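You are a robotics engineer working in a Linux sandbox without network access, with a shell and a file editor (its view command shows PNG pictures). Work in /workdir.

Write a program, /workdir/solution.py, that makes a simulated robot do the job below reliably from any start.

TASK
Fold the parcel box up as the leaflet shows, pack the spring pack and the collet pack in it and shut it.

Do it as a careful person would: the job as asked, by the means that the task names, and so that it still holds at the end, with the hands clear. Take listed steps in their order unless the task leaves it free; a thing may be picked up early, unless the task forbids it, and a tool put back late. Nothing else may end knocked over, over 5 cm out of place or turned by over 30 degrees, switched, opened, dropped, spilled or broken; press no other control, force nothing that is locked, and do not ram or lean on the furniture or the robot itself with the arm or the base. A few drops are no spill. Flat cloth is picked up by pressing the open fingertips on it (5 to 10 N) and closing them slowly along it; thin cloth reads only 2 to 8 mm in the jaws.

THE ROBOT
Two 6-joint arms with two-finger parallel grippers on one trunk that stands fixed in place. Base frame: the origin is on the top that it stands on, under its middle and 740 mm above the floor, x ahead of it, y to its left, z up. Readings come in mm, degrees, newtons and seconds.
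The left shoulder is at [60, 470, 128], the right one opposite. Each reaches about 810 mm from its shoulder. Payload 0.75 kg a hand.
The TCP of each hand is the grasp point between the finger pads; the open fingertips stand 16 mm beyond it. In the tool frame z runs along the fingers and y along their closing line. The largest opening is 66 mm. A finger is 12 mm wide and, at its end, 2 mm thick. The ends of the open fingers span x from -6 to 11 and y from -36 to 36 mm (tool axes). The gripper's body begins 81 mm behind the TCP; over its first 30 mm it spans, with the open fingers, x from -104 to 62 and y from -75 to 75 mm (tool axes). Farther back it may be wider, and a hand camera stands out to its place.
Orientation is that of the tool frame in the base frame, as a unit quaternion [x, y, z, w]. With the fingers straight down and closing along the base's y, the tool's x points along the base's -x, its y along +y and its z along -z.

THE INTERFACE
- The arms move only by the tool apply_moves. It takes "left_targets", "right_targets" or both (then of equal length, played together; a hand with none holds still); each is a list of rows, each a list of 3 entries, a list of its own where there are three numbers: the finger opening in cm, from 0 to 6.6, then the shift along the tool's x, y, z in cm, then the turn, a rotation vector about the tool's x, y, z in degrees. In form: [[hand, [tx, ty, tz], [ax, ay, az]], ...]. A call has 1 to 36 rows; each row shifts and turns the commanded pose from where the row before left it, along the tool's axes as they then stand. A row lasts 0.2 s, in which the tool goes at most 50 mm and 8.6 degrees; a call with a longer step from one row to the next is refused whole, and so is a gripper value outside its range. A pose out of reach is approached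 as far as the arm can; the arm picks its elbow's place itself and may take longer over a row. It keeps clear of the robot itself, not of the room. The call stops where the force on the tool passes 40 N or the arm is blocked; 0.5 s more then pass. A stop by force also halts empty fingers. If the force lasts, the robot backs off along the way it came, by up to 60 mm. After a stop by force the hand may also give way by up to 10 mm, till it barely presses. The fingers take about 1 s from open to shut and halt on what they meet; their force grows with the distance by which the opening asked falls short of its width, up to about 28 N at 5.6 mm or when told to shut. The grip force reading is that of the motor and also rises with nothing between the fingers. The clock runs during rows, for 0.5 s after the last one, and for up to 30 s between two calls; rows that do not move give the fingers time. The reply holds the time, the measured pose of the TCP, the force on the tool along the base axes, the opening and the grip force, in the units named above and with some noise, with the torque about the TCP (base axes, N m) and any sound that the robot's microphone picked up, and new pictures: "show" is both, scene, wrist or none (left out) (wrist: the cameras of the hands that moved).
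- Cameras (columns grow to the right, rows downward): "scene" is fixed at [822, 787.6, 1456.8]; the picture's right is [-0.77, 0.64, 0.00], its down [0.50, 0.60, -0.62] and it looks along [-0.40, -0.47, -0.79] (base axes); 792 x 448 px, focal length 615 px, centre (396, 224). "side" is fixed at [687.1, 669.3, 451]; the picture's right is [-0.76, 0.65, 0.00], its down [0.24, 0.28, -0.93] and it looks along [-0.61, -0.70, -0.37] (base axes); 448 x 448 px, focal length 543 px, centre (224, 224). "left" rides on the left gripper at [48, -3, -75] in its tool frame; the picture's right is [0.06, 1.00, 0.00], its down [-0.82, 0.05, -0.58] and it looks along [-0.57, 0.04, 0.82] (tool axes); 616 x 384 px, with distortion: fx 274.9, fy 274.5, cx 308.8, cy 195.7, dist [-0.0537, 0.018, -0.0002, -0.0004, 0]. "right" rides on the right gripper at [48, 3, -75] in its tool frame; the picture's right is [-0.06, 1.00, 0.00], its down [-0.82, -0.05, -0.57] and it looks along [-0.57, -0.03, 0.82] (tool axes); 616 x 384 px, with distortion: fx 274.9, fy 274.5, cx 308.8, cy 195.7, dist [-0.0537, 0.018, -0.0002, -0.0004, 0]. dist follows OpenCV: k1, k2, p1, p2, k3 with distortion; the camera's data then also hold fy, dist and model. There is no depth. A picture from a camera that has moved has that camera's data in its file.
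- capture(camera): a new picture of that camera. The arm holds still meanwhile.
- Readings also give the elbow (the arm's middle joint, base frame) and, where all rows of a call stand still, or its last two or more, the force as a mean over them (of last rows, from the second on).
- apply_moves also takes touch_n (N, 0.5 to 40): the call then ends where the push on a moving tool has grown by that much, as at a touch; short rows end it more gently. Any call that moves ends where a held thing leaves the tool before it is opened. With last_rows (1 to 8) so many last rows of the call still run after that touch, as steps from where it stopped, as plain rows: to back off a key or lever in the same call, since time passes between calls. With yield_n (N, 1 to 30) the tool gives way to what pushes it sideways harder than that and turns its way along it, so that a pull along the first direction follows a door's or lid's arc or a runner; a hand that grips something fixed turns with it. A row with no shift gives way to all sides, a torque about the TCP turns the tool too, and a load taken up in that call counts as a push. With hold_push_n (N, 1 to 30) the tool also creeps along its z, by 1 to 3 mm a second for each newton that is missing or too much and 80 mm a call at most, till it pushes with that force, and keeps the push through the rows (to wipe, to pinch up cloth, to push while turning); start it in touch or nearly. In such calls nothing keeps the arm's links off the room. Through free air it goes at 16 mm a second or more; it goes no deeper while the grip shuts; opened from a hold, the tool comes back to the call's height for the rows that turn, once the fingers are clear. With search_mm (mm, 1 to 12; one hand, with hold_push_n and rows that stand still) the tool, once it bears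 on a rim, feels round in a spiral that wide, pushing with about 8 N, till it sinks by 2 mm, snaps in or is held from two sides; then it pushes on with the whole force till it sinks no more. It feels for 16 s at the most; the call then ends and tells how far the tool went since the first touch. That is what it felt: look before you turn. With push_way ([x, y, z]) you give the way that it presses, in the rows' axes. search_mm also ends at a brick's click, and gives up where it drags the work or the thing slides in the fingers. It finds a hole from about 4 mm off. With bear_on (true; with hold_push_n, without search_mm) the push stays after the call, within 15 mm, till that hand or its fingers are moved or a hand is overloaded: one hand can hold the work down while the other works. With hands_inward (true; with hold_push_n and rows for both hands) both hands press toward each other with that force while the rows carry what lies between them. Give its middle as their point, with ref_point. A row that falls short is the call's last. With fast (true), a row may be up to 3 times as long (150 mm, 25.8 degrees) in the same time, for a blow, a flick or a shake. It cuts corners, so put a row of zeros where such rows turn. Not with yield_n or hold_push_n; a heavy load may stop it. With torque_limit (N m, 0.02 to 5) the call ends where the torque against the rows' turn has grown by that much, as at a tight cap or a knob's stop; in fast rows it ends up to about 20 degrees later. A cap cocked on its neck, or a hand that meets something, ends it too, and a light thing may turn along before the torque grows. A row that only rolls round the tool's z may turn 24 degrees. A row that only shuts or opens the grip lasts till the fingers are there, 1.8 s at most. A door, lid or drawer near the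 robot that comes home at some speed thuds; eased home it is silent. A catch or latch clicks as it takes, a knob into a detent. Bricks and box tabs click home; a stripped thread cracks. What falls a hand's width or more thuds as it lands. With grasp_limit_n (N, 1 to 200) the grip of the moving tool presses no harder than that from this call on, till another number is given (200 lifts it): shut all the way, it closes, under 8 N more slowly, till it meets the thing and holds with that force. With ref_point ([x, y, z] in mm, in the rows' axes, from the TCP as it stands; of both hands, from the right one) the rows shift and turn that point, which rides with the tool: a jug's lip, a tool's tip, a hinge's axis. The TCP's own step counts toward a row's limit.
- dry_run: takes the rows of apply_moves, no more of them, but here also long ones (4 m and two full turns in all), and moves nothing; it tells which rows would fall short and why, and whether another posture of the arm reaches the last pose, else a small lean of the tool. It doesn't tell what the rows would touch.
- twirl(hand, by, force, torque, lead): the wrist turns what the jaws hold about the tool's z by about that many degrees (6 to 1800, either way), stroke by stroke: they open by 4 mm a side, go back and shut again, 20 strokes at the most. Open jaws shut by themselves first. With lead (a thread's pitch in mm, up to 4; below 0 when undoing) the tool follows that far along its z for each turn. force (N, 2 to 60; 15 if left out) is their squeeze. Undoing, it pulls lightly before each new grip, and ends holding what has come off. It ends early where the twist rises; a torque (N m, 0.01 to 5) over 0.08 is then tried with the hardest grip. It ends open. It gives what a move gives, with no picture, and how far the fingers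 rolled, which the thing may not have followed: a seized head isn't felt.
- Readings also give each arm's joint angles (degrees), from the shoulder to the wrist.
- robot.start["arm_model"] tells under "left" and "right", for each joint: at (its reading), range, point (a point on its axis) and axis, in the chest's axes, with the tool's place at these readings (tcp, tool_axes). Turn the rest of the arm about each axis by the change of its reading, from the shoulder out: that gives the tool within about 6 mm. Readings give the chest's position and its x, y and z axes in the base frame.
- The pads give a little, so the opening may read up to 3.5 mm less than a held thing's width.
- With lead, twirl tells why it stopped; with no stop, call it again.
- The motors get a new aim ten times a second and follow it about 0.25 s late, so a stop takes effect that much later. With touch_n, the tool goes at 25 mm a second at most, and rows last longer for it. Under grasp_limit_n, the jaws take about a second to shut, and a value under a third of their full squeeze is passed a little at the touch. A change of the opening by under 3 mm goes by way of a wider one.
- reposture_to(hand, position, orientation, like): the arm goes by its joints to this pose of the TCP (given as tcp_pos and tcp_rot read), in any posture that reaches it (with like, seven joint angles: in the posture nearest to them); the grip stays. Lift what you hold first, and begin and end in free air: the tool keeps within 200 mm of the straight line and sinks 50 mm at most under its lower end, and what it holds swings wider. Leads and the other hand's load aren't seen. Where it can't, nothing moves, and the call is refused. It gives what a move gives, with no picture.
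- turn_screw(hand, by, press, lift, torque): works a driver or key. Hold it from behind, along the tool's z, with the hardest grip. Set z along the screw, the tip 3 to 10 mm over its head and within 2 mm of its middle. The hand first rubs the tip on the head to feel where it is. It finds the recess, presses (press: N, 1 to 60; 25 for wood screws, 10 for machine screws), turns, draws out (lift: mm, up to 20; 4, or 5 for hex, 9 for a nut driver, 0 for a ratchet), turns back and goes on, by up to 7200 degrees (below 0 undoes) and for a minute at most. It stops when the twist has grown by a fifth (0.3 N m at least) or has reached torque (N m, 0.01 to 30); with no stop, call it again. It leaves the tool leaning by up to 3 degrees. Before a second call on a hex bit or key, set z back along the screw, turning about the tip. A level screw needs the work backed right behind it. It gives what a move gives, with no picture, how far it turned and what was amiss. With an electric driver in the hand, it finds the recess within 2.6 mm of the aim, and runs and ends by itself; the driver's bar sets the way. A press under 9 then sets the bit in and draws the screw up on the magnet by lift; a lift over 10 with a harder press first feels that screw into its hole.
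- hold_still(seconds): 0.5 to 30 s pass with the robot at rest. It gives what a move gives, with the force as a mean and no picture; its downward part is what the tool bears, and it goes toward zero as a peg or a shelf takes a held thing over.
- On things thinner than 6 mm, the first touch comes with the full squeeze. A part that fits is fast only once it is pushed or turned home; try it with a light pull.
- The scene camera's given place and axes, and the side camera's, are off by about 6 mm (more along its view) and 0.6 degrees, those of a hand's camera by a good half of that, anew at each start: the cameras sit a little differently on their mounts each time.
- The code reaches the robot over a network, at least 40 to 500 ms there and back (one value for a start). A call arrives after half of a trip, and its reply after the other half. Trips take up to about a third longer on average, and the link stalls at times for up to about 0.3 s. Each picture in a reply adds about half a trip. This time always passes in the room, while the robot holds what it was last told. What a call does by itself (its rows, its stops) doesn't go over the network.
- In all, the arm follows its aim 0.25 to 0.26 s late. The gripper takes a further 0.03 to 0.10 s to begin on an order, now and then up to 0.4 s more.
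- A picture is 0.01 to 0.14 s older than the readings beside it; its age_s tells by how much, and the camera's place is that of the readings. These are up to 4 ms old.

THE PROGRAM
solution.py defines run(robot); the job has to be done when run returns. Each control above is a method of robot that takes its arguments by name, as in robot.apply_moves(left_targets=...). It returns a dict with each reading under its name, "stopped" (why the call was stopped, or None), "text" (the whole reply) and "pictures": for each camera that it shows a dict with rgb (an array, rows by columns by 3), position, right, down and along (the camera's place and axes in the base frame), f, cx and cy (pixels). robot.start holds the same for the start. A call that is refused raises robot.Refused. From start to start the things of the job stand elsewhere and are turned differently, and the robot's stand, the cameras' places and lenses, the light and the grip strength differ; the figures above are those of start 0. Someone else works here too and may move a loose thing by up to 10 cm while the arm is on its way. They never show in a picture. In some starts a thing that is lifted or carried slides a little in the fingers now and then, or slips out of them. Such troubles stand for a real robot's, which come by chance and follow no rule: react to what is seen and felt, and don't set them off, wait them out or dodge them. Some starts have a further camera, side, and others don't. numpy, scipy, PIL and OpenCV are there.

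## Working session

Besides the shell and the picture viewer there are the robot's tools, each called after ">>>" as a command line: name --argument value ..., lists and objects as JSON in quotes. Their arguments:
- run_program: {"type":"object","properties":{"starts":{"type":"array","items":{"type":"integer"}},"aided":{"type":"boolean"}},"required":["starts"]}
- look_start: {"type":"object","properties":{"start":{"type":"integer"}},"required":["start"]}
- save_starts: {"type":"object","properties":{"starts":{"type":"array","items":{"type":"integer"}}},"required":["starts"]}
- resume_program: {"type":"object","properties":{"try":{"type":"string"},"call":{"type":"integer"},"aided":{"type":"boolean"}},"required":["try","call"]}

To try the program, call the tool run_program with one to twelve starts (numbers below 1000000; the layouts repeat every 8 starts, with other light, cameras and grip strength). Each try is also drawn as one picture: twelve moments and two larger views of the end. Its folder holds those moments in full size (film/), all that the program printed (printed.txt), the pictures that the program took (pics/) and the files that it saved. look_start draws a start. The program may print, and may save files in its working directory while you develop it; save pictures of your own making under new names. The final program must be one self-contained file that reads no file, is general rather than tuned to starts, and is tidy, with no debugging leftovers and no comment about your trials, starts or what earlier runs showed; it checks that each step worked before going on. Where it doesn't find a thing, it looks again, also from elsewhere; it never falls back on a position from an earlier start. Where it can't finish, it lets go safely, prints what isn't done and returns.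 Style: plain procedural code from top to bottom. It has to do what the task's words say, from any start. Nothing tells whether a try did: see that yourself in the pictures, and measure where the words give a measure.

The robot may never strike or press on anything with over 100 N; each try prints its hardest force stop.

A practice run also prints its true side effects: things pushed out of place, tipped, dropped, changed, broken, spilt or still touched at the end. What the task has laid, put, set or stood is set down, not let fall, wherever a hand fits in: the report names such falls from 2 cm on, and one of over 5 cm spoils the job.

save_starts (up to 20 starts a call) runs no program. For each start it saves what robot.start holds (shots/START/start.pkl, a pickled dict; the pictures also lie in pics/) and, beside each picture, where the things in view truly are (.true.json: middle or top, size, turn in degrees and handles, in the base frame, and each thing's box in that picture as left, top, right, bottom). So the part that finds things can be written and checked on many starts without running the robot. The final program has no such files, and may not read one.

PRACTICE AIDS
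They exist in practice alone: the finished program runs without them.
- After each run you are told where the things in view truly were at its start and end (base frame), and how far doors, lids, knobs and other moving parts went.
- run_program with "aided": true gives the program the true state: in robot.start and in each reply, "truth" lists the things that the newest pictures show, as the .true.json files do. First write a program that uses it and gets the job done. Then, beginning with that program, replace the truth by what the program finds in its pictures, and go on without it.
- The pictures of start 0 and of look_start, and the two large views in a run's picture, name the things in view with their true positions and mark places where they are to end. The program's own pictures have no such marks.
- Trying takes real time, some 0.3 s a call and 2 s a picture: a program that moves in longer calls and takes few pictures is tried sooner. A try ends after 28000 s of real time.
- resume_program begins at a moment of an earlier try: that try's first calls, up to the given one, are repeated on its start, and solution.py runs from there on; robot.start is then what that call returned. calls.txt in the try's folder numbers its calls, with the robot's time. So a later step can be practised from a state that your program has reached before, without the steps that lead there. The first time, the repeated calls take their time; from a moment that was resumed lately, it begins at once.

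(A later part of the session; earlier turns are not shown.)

View /workdir/m.png

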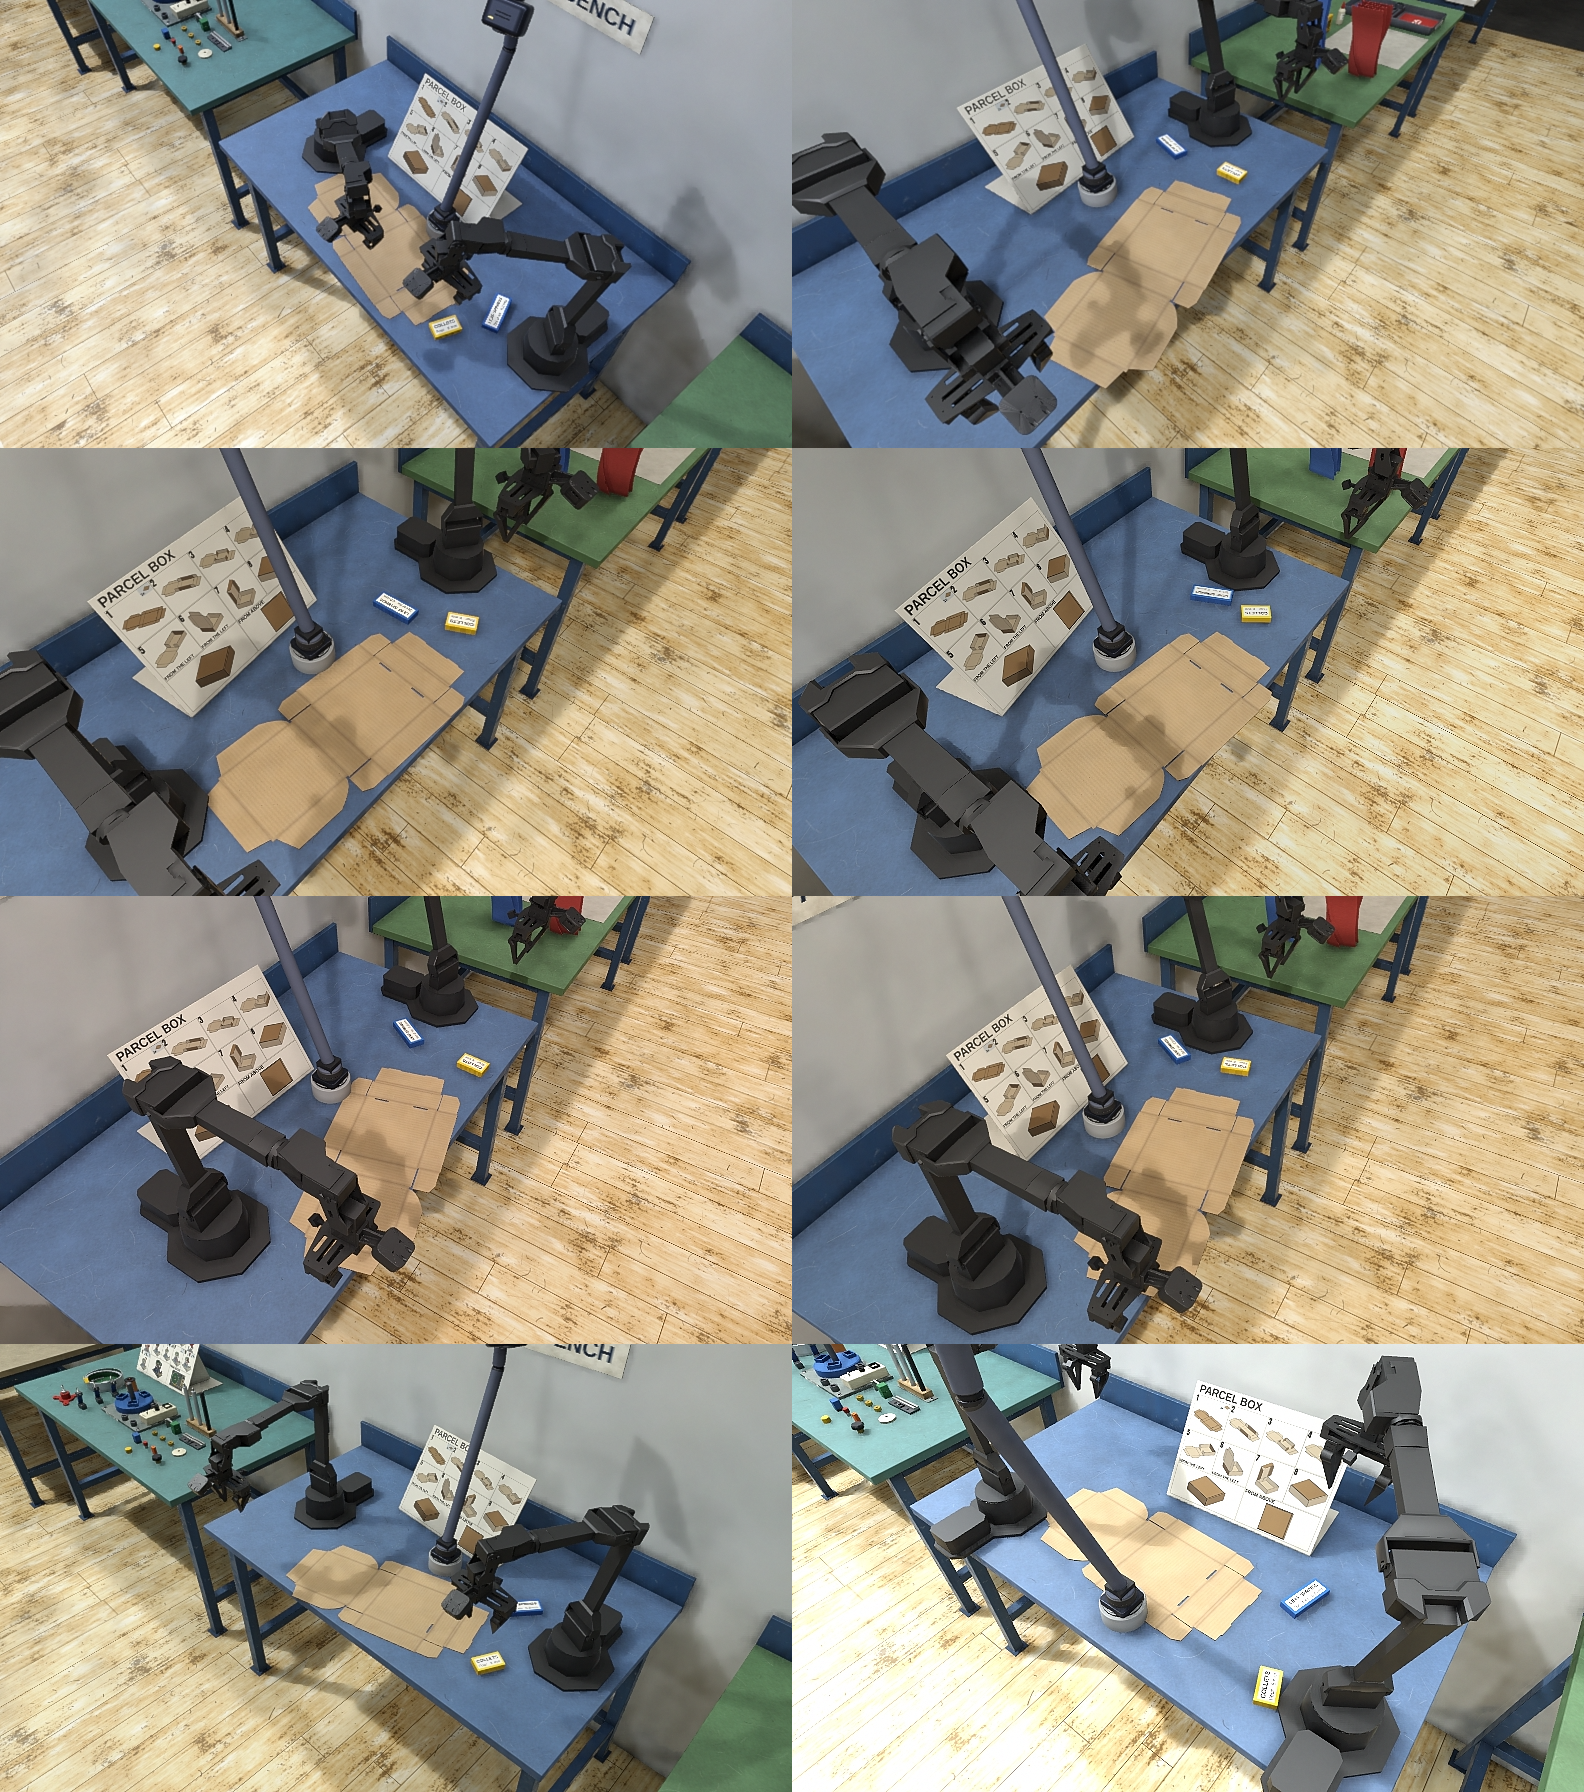

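View /workdir/m2.png

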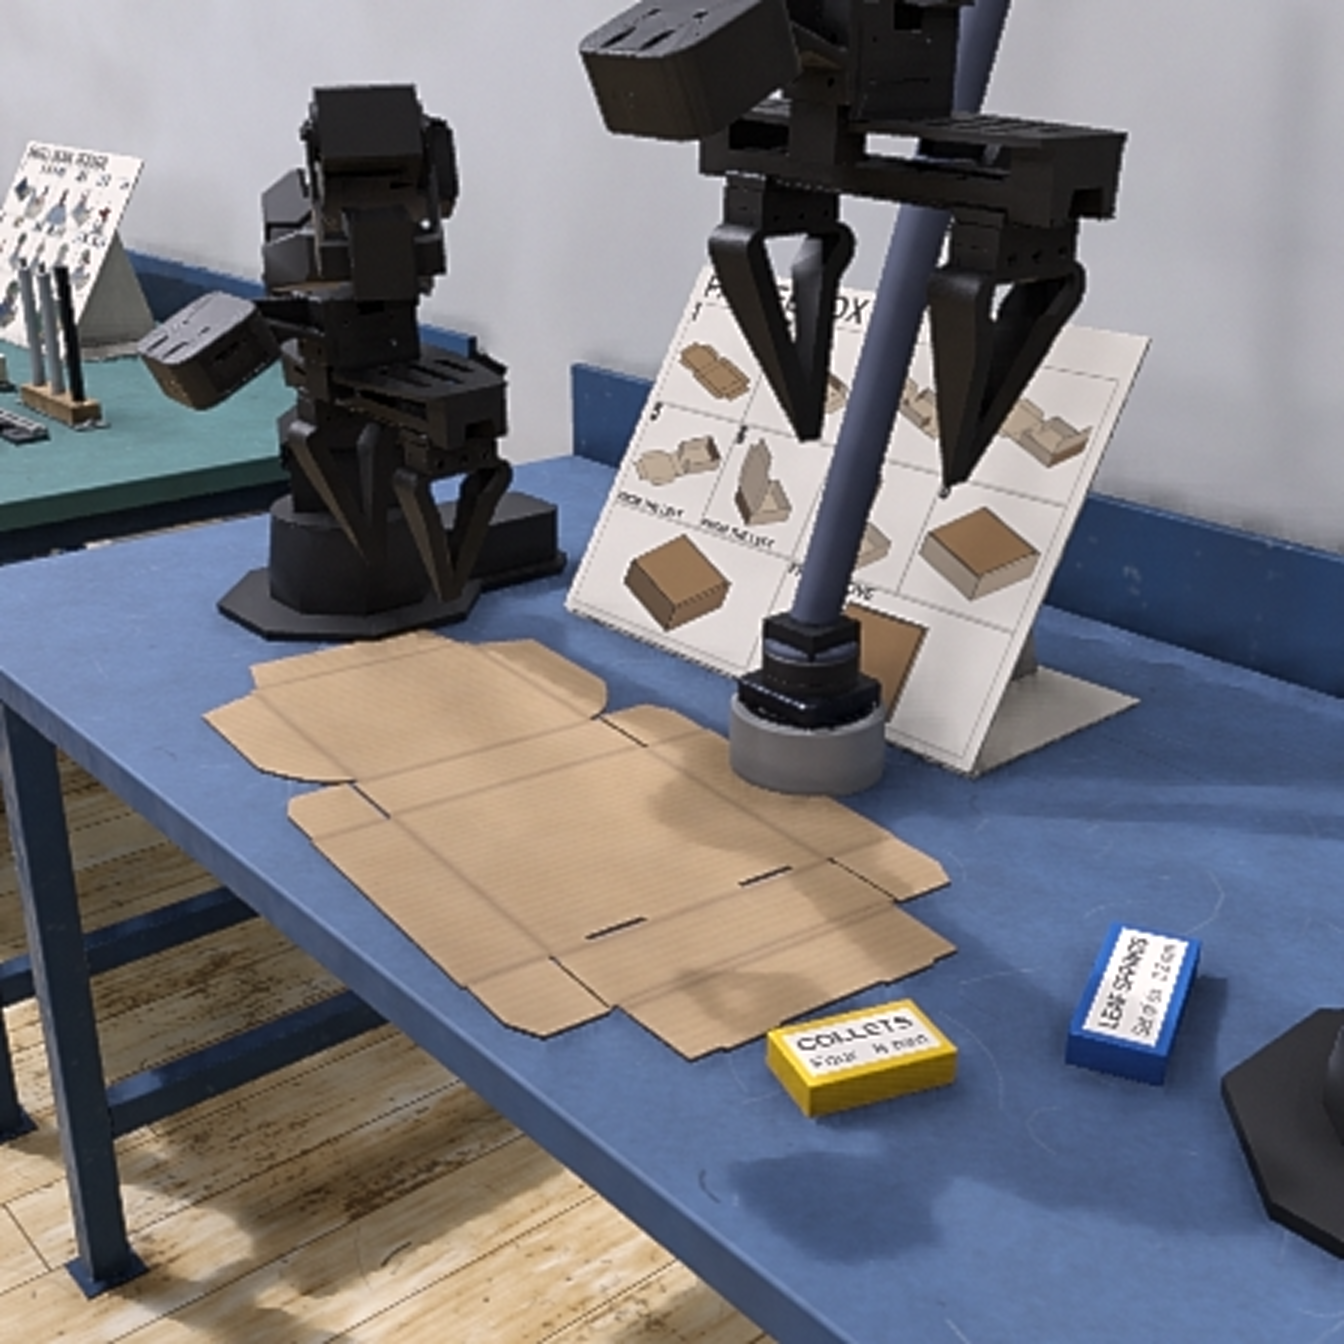

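```bash
cd /workdir; python3 - <<'E'
import pickle, json, numpy as np, cv2
seen={}
for i in (7,15,2,1):
  for c in ('scene','side','left','right'):
    t=json.load(open(f'shots/{i}/pics/000_{c}.true.json'))
    for th in t['things']:
        if (i,th['name']) not in seen:
            seen[(i,th['name'])]=1
            if i in (7,2):print(i,{k:v for k,v in th.items() if k not in('box','tilt','foot_top_z','moves')})
E
mkdir -p dev
cat > solution.py <<'E'
import numpy as np, cv2
from scipy.spatial.transform import Rotation as Rot

def pose(r, h):
    return np.array(r[h+'_tcp_pos'],float), Rot.from_quat(r[h+'_tcp_rot']).as_matrix()

def frame(z, x):
    z=np.array(z,float); z/=np.linalg.norm(z)
    x=np.array(x,float); x-=z*(x@z); x/=np.linalg.norm(x)
    return np.column_stack([x,np.cross(z,x),z])

def run(robot):
    r=robot.start
    cmd={h:pose(r,h) for h in ('left','right')}
    def go(h,p,R,g=6.6,show='wrist'):
        p0,R0=cmd[h]; p=np.array(p,float)
        rv=Rot.from_matrix(R0.T@R).as_rotvec()
        n=int(max(np.linalg.norm(p-p0)/35,np.degrees(np.linalg.norm(rv))/7))+1
        rows=[]; Rc=R0
        for i in range(n):
            rows.append([g,list(Rc.T@(p-p0)/n/10),list(np.degrees(rv/n))])
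            Rc=Rc@Rot.from_rotvec(rv/n).as_matrix()
        rows+= [[g,[0,0,0],[0,0,0]]]*2
        r=robot.apply_moves(**{h+'_targets':rows},show=show)
        cmd[h]=(p,R)
        print(h,p,r['text'])
        return r
    def look(h,campos,target):
        d=np.array(target,float)-campos; d/=np.linalg.norm(d)
        C=frame(d,np.cross(d,[0,0,1]))
        s=1 if h=='left' else -1
        Ct=frame([-0.57,0.04*s,0.82],[0.06*s,1,0])
        R=C@Ct.T
        return go(h,np.array(campos)-R@np.array([48,-3*s,-75]),R)
    go('right',[350,-400,300],cmd['right'][1])
    go('left',[300,350,300],cmd['left'][1])
    look('left',np.array([270,120,260.]),[470,60,170])
    look('left',np.array([320,100,260.]),[470,90,190])
    look('left',np.array([320,-10,260.]),[470,-20,190])
    look('left',np.array([320,-110,260.]),[470,-120,190])
    look('left',np.array([270,-110,200.]),[440,-120,110])
    look('left',np.array([270,80,200.]),[440,80,110])
    go('left',[300,300,300],frame([0,0,-1],[-1,0,0]))
    look('left',np.array([120,130,280.]),[165,130,0])
    look('left',np.array([120,0,280.]),[165,0,0])
    look('left',np.array([120,-100,200.]),[165,-100,0])
    look('left',np.array([120,200,280.]),[165,200,0])
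E
```

```text
7 {'name': 'parcel box', 'centre': [158.0, 7.0, 2.0], 'size': [183.0, 193.0, 3.0], 'yaw': -3.0}
7 {'name': 'spring pack', 'centre': [270.0, -292.0, 9.0], 'size': [110.0, 45.0, 18.0], 'yaw': -15.0}
7 {'name': 'parcel box inside', 'top': [158.0, 8.0, 3.0], 'size': [156.0, 156.0], 'yaw': -3.0}
7 {'name': 'collet pack', 'centre': [34.0, -340.0, 9.0], 'size': [75.0, 45.0, 18.0], 'yaw': 22.0}
7 {'name': 'parcel box lid flap', 'centre': [174.0, 361.0, 2.0], 'handles': [[174.0, 376.0, 2.0]], 'axis': [1.0, -0.04, 0.0], 'pivot': [173.0, 339.0, 2.0], 'now': 0.0, 'shut_open': [90.0, 0.0]}
7 {'name': 'parcel box right lid wing', 'centre': [276.0, 246.0, 2.0], 'handles': [[293.0, 258.0, 2.0]], 'axis': [-0.04, -1.0, 0.0], 'pivot': [255.0, 244.0, 2.0], 'now': 0.0, 'shut_open': [90.0, 0.0]}
7 {'name': 'parcel box inner wall', 'centre': [150.0, -176.0, 2.0], 'handles': [[149.0, -194.0, 2.0]], 'axis': [-1.0, 0.04, 0.0], 'pivot': [151.0, -150.0, 2.0], 'now': -0.0, 'shut_open': [90.0, 0.0]}
7 {'name': 'parcel box right front ear', 'centre': [270.0, -121.0, 2.0], 'handles': [[265.0, -144.0, 2.0]], 'axis': [-1.0, 0.04, 0.0], 'pivot': [272.0, -92.0, 2.0], 'now': -0.0, 'shut_open': [90.0, 0.0]}
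7 {'name': 'parcel box lid', 'centre': [168.0, 248.0, 2.0], 'axis': [1.0, -0.04, 0.0], 'pivot': [164.0, 156.0, 2.0], 'now': 0.0, 'shut_open': [90.0, 0.0]}
7 {'name': 'parcel box wall top', 'centre': [151.0, -146.0, 2.0], 'axis': [-1.0, 0.04, 0.0], 'pivot': [151.0, -143.0, 2.0], 'now': -0.0, 'shut_open': [90.0, 0.0]}
7 {'name': 'parcel box front wall', 'centre': [152.0, -117.0, 2.0], 'axis': [-1.0, 0.04, 0.0], 'pivot': [153.0, -90.0, 2.0], 'now': -0.0, 'shut_open': [90.0, 0.0]}
7 {'name': 'parcel box right back ear', 'centre': [281.0, 124.0, 2.0], 'handles': [[278.0, 147.0, 2.0]], 'axis': [1.0, -0.04, 0.0], 'pivot': [280.0, 94.0, 2.0], 'now': 0.0, 'shut_open': [90.0, 0.0]}
7 {'name': 'leaflet', 'centre': [475.0, -22.0, 133.0], 'size': [420.0, 193.0, 265.0], 'yaw': -86.0}
7 {'name': 'parcel box left lid wing', 'centre': [61.0, 256.0, 2.0], 'handles': [[45.0, 269.0, 2.0]], 'axis': [0.04, 1.0, 0.0], 'pivot': [82.0, 252.0, 2.0], 'now': 0.0, 'shut_open': [90.0, 0.0]}
7 {'name': 'parcel box right side', 'centre': [276.0, 1.0, 2.0], 'axis': [-0.04, -1.0, 0.0], 'pivot': [249.0, 3.0, 2.0], 'now': 0.0, 'shut_open': [90.0, 0.0]}
7 {'name': 'parcel box left front ear', 'centre': [34.0, -111.0, 2.0], 'handles': [[44.0, -134.0, 2.0]], 'axis': [-1.0, 0.04, 0.0], 'pivot': [35.0, -81.0, 2.0], 'now': -0.0, 'shut_open': [90.0, 0.0]}
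2 {'name': 'parcel box', 'centre': [190.0, -6.0, 2.0], 'size': [183.0, 193.0, 3.0], 'yaw': 177.0}
2 {'name': 'spring pack', 'centre': [42.0, 240.0, 9.0], 'size': [110.0, 45.0, 18.0], 'yaw': -176.0}
2 {'name': 'parcel box inside', 'top': [190.0, -8.0, 3.0], 'size': [156.0, 156.0], 'yaw': 177.0}
2 {'name': 'collet pack', 'centre': [198.0, 307.0, 9.0], 'size': [75.0, 45.0, 18.0], 'yaw': -153.0}
2 {'name': 'parcel box left lid wing', 'centre': [284.0, -257.0, 2.0], 'handles': [[299.0, -270.0, 2.0]], 'axis': [-0.06, -1.0, 0.0], 'pivot': [263.0, -252.0, 2.0], 'now': 0.0, 'shut_open': [90.0, 0.0]}
2 {'name': 'parcel box lid flap', 'centre': [170.0, -360.0, 2.0], 'handles': [[169.0, -375.0, 2.0]], 'axis': [-1.0, 0.06, 0.0], 'pivot': [171.0, -338.0, 2.0], 'now': 0.0, 'shut_open': [90.0, 0.0]}
2 {'name': 'parcel box inner wall', 'centre': [201.0, 176.0, 2.0], 'handles': [[202.0, 194.0, 2.0]], 'axis': [1.0, -0.06, 0.0], 'pivot': [199.0, 150.0, 2.0], 'now': -0.0, 'shut_open': [90.0, 0.0]}
2 {'name': 'parcel box lid', 'centre': [176.0, -247.0, 2.0], 'axis': [-1.0, 0.06, 0.0], 'pivot': [181.0, -155.0, 2.0], 'now': 0.0, 'shut_open': [90.0, 0.0]}
2 {'name': 'parcel box wall top', 'centre': [199.0, 147.0, 2.0], 'axis': [1.0, -0.06, 0.0], 'pivot': [199.0, 143.0, 2.0], 'now': -0.0, 'shut_open': [90.0, 0.0]}
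2 {'name': 'parcel box left front ear', 'centre': [315.0, 110.0, 2.0], 'handles': [[306.0, 133.0, 2.0]], 'axis': [1.0, -0.06, 0.0], 'pivot': [314.0, 80.0, 2.0], 'now': -0.0, 'shut_open': [90.0, 0.0]}
2 {'name': 'parcel box front wall', 'centre': [197.0, 117.0, 2.0], 'axis': [1.0, -0.06, 0.0], 'pivot': [196.0, 91.0, 2.0], 'now': -0.0, 'shut_open': [90.0, 0.0]}
2 {'name': 'parcel box left back ear', 'centre': [301.0, -135.0, 2.0], 'handles': [[289.0, -157.0, 2.0]], 'axis': [-1.0, 0.06, 0.0], 'pivot': [303.0, -106.0, 2.0], 'now': 0.0, 'shut_open': [90.0, 0.0]}
2 {'name': 'parcel box right front ear', 'centre': [79.0, 123.0, 2.0], 'handles': [[85.0, 146.0, 2.0]], 'axis': [1.0, -0.06, 0.0], 'pivot': [77.0, 94.0, 2.0], 'now': -0.0, 'shut_open': [90.0, 0.0]}
2 {'name': 'parcel box right lid wing', 'centre': [68.0, -244.0, 2.0], 'handles': [[52.0, -255.0, 2.0]], 'axis': [0.06, 1.0, 0.0], 'pivot': [89.0, -242.0, 2.0], 'now': 0.0, 'shut_open': [90.0, 0.0]}
```

>>> run_program --starts '[7]' --aided true

```text
start 7: the program ran to its end; ended at 29 s after 13 calls; force stops 0; side effects: none; picture: runs/002_start7/film.png
truly, at the start (base frame, mm): parcel box middle [158.0, 7.0, 2.0], turned -3.0 degrees; spring pack middle [270.0, -292.0, 9.0], turned -15.0 degrees; parcel box inside top [158.0, 8.0, 3.0], turned -3.0 degrees; collet pack middle [34.0, -340.0, 9.0], turned 22.0 degrees; parcel box lid flap middle [174.0, 361.0, 2.0], turned to 0.0 degrees (shut 90.0, open 0.0); parcel box right lid wing middle [276.0, 246.0, 2.0], turned to 0.0 degrees (shut 90.0, open 0.0); parcel box inner wall middle [150.0, -176.0, 2.0], turned to -0.0 degrees (shut 90.0, open 0.0); parcel box right front ear middle [270.0, -121.0, 2.0], turned to -0.0 degrees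 (shut 90.0, open 0.0); parcel box lid middle [168.0, 248.0, 2.0], turned to 0.0 degrees (shut 90.0, open 0.0); parcel box wall top middle [151.0, -146.0, 2.0], turned to -0.0 degrees (shut 90.0, open 0.0); parcel box front wall middle [152.0, -117.0, 2.0], turned to -0.0 degrees (shut 90.0, open 0.0); parcel box right back ear middle [281.0, 124.0, 2.0], turned to 0.0 degrees (shut 90.0, open 0.0); leaflet middle [475.0, -22.0, 133.0], turned -86.0 degrees; parcel box left lid wing middle [61.0, 256.0, 2.0], turned to 0.0 degrees (shut 90.0, open 0.0); parcel box right side middle [276.0, 1.0, 2.0], turned to 0.0 degrees (shut 90.0, open 0.0); parcel box left front ear middle [34.0, -111.0, 2.0], turned to -0.0 degrees (shut 90.0, open 0.0)
truly, at the end (base frame, mm): parcel box middle [158.0, 7.0, 2.0], turned -3.0 degrees; spring pack middle [270.0, -292.0, 9.0], turned -15.0 degrees; parcel box inside top [158.0, 8.0, 3.0], turned -3.0 degrees; collet pack middle [34.0, -340.0, 9.0], turned 22.0 degrees; parcel box right front ear middle [270.0, -121.0, 2.0], turned to -0.0 degrees (shut 90.0, open 0.0); parcel box inner wall middle [150.0, -176.0, 2.0], turned to -0.0 degrees (shut 90.0, open 0.0); parcel box wall top middle [151.0, -146.0, 2.0], turned to -0.0 degrees (shut 90.0, open 0.0)
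truly, parts that move: parcel box lid flap turns from 90 (shut) to 0 (open) degrees: 0 at the start, 0 to 0 on the way, 0 at the end; parcel box right lid wing turns from 90 (shut) to 0 (open) degrees: 0 at the start, 0 to 0 on the way, 0 at the end; parcel box inner wall turns from 90 (shut) to 0 (open) degrees: -0 at the start, -0 to -0 on the way, -0 at the end; parcel box right front ear turns from 90 (shut) to 0 (open) degrees: -0 at the start, -0 to -0 on the way, -0 at the end; parcel box lid turns from 90 (shut) to 0 (open) degrees: 0 at the start, 0 to 0 on the way, 0 at the end; parcel box wall top turns from 90 (shut) to 0 (open) degrees: -0 at the start, -0 to -0 on the way, -0 at the end; parcel box front wall turns from 90 (shut) to 0 (open) degrees: -0 at the start, -0 to -0 on the way, -0 at the end; parcel box right back ear turns from 90 (shut) to 0 (open) degrees: 0 at the start, 0 to 0 on the way, 0 at the end
72.3, 435.1]
left hand out of reach, approached as far as the arm can: row 1 (row 1: joint 6 at its end (1 is at the shoulder); short by 29.0 mm and 0.0 degrees)
right_tcp_pos: [349.4, -401.2, 301.4]
right_tcp_rot: [0.001, 1.0, 0.0, -0.002]
right_wrist_force: [-2.5, -0.6, 0.6]
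right_moment: [-0.03, 0.05, -0.01]
right_grip_width: 65.8
right_finger_force: 0.0
right_joint angles: [13.4, -10.1, 0.0, 87.2, 0.0, 103.2, 13.4]
right_elbow: [65.1, -468.6, 431.2]
left joints allow a turn about the tool's z of: [350.0, 0.0]
chest position: [-0.2, -0.1, 127.7]
chest axes: [[1.0, 0.0, 0.0], [0.0, 1.0, 0.0], [0.0, 0.0, 1.0]]
left [142.87777022 -99.60405309 113.8927944 ] t: 26.0
left_tcp_pos: [409.4, 213.5, 427.0]
left_tcp_rot: [0.841, -0.283, 0.427, 0.176]
left_wrist_force: [7.3, -4.4, 7.5]
left_moment: [0.18, 0.16, -0.02]
left_grip_width: 66.1
left_finger_force: 0.0
left_joint angles: [33.5, -13.0, 0.0, 81.9, 7.4, 56.5, 175.3]
left_elbow: [51.2, 473.8, 433.2]
left hand out of reach, approached as far as the arm can: row 1 (row 1: joint 6 at its end (1 is at the shoulder); short by 28.0 mm and 1.0 degrees)
right_tcp_pos: [349.4, -401.2, 301.4]
right_tcp_rot: [0.001, 1.0, 0.0, -0.002]
right_wrist_force: [-1.2, -0.6, -0.2]
right_moment: [0.0, 0.05, -0.01]
right_grip_width: 65.8
right_finger_force: 0.1
right_joint angles: [13.4, -10.1, 0.0, 87.2, 0.0, 103.2, 13.4]
right_elbow: [65.1, -468.6, 431.2]
left joints allow a turn about the tool's z of: [350.0, 0.0]
chest position: [-0.2, -0.1, 127.7]
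chest axes: [[1.0, 0.0, 0.0], [0.0, 1.0, 0.0], [0.0, 0.0, 1.0]]
left [137.50183574 200.39594691 192.64137723] t: 28.7
left_tcp_pos: [559.7, 448.5, 472.4]
left_tcp_rot: [0.846, -0.287, 0.413, 0.175]
left_wrist_force: [-5.2, -1.3, -4.3]
left_moment: [-0.04, -0.14, 0.15]
left_grip_width: 66.1
left_finger_force: 0.1
left_joint angles: [-12.6, 26.9, 0.0, 15.0, 41.0, 97.5, 151.1]
left_elbow: [245.3, 512.4, 368.1]
left hand out of reach, approached as far as the arm can: row 9 (row 9: the arm is stretched; short by 31.0 mm and 0.0 degrees)
right_tcp_pos: [349.4, -401.0, 301.4]
right_tcp_rot: [0.001, 1.0, 0.0, -0.002]
right_wrist_force: [-0.8, 0.3, -0.5]
right_moment: [-0.03, 0.03, -0.04]
right_grip_width: 65.8
right_finger_force: 0.0
right_joint angles: [13.4, -10.1, 0.0, 87.2, 0.1, 103.2, 13.4]
right_elbow: [65.1, -468.6, 431.2]
left joints allow a turn about the tool's z of: [330.0, -20.0]
chest position: [-0.2, -0.1, 127.7]
chest axes: [[1.0, 0.0, 0.0], [0.0, 1.0, 0.0], [0.0, 0.0, 1.0]]
```

```bash
cd /workdir; sed -i 's/C=frame(d,np.cross(d,\[0,0,1\]))/C=frame(d,-np.cross(d,[0,0,1]))/; s/print(h,p,r\[.text.\])/print(h,p.round(),r[h+"_tcp_pos"],r[h+"_joint angles"],r["stopped"],[l for l in r["text"].split("\\n") if "reach" in l])/' solution.py; ls runs/002_start7 runs/002_start7/*/; cat runs/002_start7/calls.txt | head -20
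```

```text
runs/002_start7:
calls.txt
film
film.png
pics
printed.txt
solution.py

runs/002_start7/film/:
00_0s.png
01_0s.png
02_9s.png
03_9s.png
04_14s.png
05_14s.png
06_20s.png
07_20s.png
08_25s.png
09_25s.png
10_29s.png
11_29s.png

runs/002_start7/pics/:
000_left.json
000_left.png
000_right.json
000_right.png
000_scene.json
000_scene.png
000_side.json
000_side.png
001_right.json
001_right.png
002_left.json
002_left.png
003_left.json
003_left.png
005_left.json
005_left.png
006_left.json
006_left.png
007_left.json
007_left.png
008_left.json
008_left.png
010_left.json
010_left.png
011_left.json
011_left.png
013_left.json
013_left.png
014_left.json
014_left.png
016_left.json
016_left.png
017_left.json
017_left.png
1 1.9 s apply_moves
2 4.3 s apply_moves
3 8.7 s apply_moves
4 9.9 s apply_moves
5 10.9 s apply_moves
6 11.9 s apply_moves
7 13.7 s apply_moves
8 16.2 s apply_moves
9 19.6 s apply_moves
10 24.0 s apply_moves
11 25.0 s apply_moves
12 26.0 s apply_moves
13 28.7 s apply_moves
```

>>> run_program --starts '[7]' --aided true

```text
start 7: the program ran to its end; ended at 29 s after 13 calls; force stops 0; side effects: none; picture: runs/003_start7/film.png
truly, at the start (base frame, mm): parcel box middle [158.0, 7.0, 2.0], turned -3.0 degrees; spring pack middle [270.0, -292.0, 9.0], turned -15.0 degrees; parcel box inside top [158.0, 8.0, 3.0], turned -3.0 degrees; collet pack middle [34.0, -340.0, 9.0], turned 22.0 degrees; parcel box lid flap middle [174.0, 361.0, 2.0], turned to 0.0 degrees (shut 90.0, open 0.0); parcel box right lid wing middle [276.0, 246.0, 2.0], turned to 0.0 degrees (shut 90.0, open 0.0); parcel box inner wall middle [150.0, -176.0, 2.0], turned to -0.0 degrees (shut 90.0, open 0.0); parcel box right front ear middle [270.0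, -121.0, 2.0], turned to -0.0 degrees (shut 90.0, open 0.0); parcel box lid middle [168.0, 248.0, 2.0], turned to 0.0 degrees (shut 90.0, open 0.0); parcel box wall top middle [151.0, -146.0, 2.0], turned to -0.0 degrees (shut 90.0, open 0.0); parcel box front wall middle [152.0, -117.0, 2.0], turned to -0.0 degrees (shut 90.0, open 0.0); parcel box right back ear middle [281.0, 124.0, 2.0], turned to 0.0 degrees (shut 90.0, open 0.0); leaflet middle [475.0, -22.0, 133.0], turned -86.0 degrees; parcel box left lid wing middle [61.0, 256.0, 2.0], turned to 0.0 degrees (shut 90.0, open 0.0); parcel box right side middle [276.0, 1.0, 2.0], turned to 0.0 degrees (shut 90.0, open 0.0); parcel box left front ear middle [34.0, -111.0, 2.0], turned to -0.0 degrees (shut 90.0, open 0.0)
truly, at the end (base frame, mm): parcel box middle [158.0, 7.0, 2.0], turned -3.0 degrees; spring pack middle [270.0, -292.0, 9.0], turned -15.0 degrees; parcel box inside top [158.0, 8.0, 3.0], turned -3.0 degrees; collet pack middle [34.0, -340.0, 9.0], turned 22.0 degrees; parcel box lid middle [168.0, 248.0, 2.0], turned to 0.0 degrees (shut 90.0, open 0.0); parcel box lid flap middle [174.0, 361.0, 2.0], turned to 0.0 degrees (shut 90.0, open 0.0); parcel box left lid wing middle [61.0, 256.0, 2.0], turned to 0.0 degrees (shut 90.0, open 0.0); parcel box right lid wing middle [276.0, 246.0, 2.0], turned to 0.0 degrees (shut 90.0, open 0.0); parcel box back wall middle [163.0, 130.0, 2.0], turned to -0.0 degrees (shut 90.0, open 0.0); parcel box left back ear middle [45.0, 134.0, 2.0], turned to 0.0 degrees (shut 90.0, open 0.0); parcel box right back ear middle [281.0, 124.0, 2.0], turned to 0.0 degrees (shut 90.0, open 0.0); parcel box left side middle [40.0, 12.0, 2.0], turned to 0.0 degrees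 (shut 90.0, open 0.0); parcel box right side middle [276.0, 1.0, 2.0], turned to 0.0 degrees (shut 90.0, open 0.0); parcel box right front ear middle [270.0, -121.0, 2.0], turned to -0.0 degrees (shut 90.0, open 0.0); parcel box inner wall middle [150.0, -176.0, 2.0], turned to -0.0 degrees (shut 90.0, open 0.0); parcel box wall top middle [151.0, -146.0, 2.0], turned to -0.0 degrees (shut 90.0, open 0.0)
truly, parts that move: parcel box lid flap turns from 90 (shut) to 0 (open) degrees: 0 at the start, 0 to 0 on the way, 0 at the end; parcel box right lid wing turns from 90 (shut) to 0 (open) degrees: 0 at the start, 0 to 0 on the way, 0 at the end; parcel box inner wall turns from 90 (shut) to 0 (open) degrees: -0 at the start, -0 to -0 on the way, -0 at the end; parcel box right front ear turns from 90 (shut) to 0 (open) degrees: -0 at the start, -0 to -0 on the way, -0 at the end; parcel box lid turns from 90 (shut) to 0 (open) degrees: 0 at the start, 0 to 0 on the way, 0 at the end; parcel box wall top turns from 90 (shut) to 0 (open) degrees: -0 at the start, -0 to -0 on the way, -0 at the end; parcel box front wall turns from 90 (shut) to 0 (open) degrees: -0 at the start, -0 to -0 on the way, -0 at the end; parcel box right back ear turns from 90 (shut) to 0 (open) degrees: 0 at the start, 0 to 0 on the way, 0 at the end
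right [ 350. -400.  300.] [347.2, -400.8, 300.5] [13.6, -10.3, 0.0, 87.5, 0.0, 103.4, 13.5] None []
left [300. 350. 300.] [302.1, 350.4, 291.9] [26.4, -14.5, 0.0, 93.3, -0.2, 103.2, 26.4] None []
left [347.  97. 222.] [345.5, 100.6, 219.9] [61.6, 5.9, 0.0, 90.0, -25.0, 63.5, 48.1] None []
left [399.  94. 219.] [396.8, 94.0, 217.7] [57.5, 15.8, 0.0, 76.3, -25.6, 70.9, 54.3] None []
left [399. -16. 219.] [398.0, -13.9, 217.0] [63.7, 41.6, 0.0, 33.7, -26.2, 88.8, 52.8] None []
left [ 399. -116.  219.] [397.9, -27.6, 213.3] [64.3, 50.7, 0.0, 16.9, -26.6, 96.3, 49.8] None ['left hand out of reach, approached as far as the arm can: row 1 (row 1: the arm is stretched; short by 20.0 mm and 0.0 degrees)']
left [ 347. -115.  155.] [347.9, -27.3, 130.4] [68.4, 39.8, 0.0, 52.5, -25.7, 79.0, 63.4] None []
left [347.  80. 155.] [347.4, 165.2, 145.8] [57.6, 4.7, 0.0, 104.4, -27.1, 60.0, 65.0] None []
left [300. 300. 300.] [302.4, 385.6, 294.4] [19.5, -17.3, 0.0, 95.4, -0.4, 103.3, 19.3] None []
left [131. 130. 192.] [131.5, 218.7, 194.3] [58.3, -11.3, 0.0, 112.4, 20.9, 92.1, 52.8] None []
left [131.  -0. 192.] [130.7, 90.3, 187.2] [67.9, 10.7, 0.0, 87.6, 22.8, 91.8, 63.1] None []
left [ 136. -100.  112.] [137.8, -11.0, 108.3] [72.6, 32.4, 0.0, 68.2, 20.4, 86.8, 66.8] None []
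left [131. 200. 192.] [132.1, 286.0, 187.4] [49.7, -20.8, 0.0, 122.6, 18.7, 95.1, 45.3] None []
```

```bash
cd /workdir; ls runs/003_start7/pics/*left.png; python3 - <<'E'
import cv2,glob,numpy as np
f=sorted(glob.glob('runs/003_start7/pics/*left.png'))
ims=[cv2.imread(x)[::-1,::-1] for x in f]
m=np.vstack([np.hstack(ims[i:i+2]) for i in (2,4,6)])
cv2.imwrite('m.png',cv2.resize(m,None,fx=1.5,fy=1.5,interpolation=cv2.INTER_CUBIC))
m=np.vstack([np.hstack(ims[i:i+2]) for i in (9,11)])
cv2.imwrite('m2.png',m)
E
```

```text
runs/003_start7/pics/000_left.png
runs/003_start7/pics/002_left.png
runs/003_start7/pics/003_left.png
runs/003_start7/pics/005_left.png
runs/003_start7/pics/006_left.png
runs/003_start7/pics/007_left.png
runs/003_start7/pics/008_left.png
runs/003_start7/pics/010_left.png
runs/003_start7/pics/011_left.png
runs/003_start7/pics/013_left.png
runs/003_start7/pics/014_left.png
runs/003_start7/pics/015_left.png
runs/003_start7/pics/017_left.png
```

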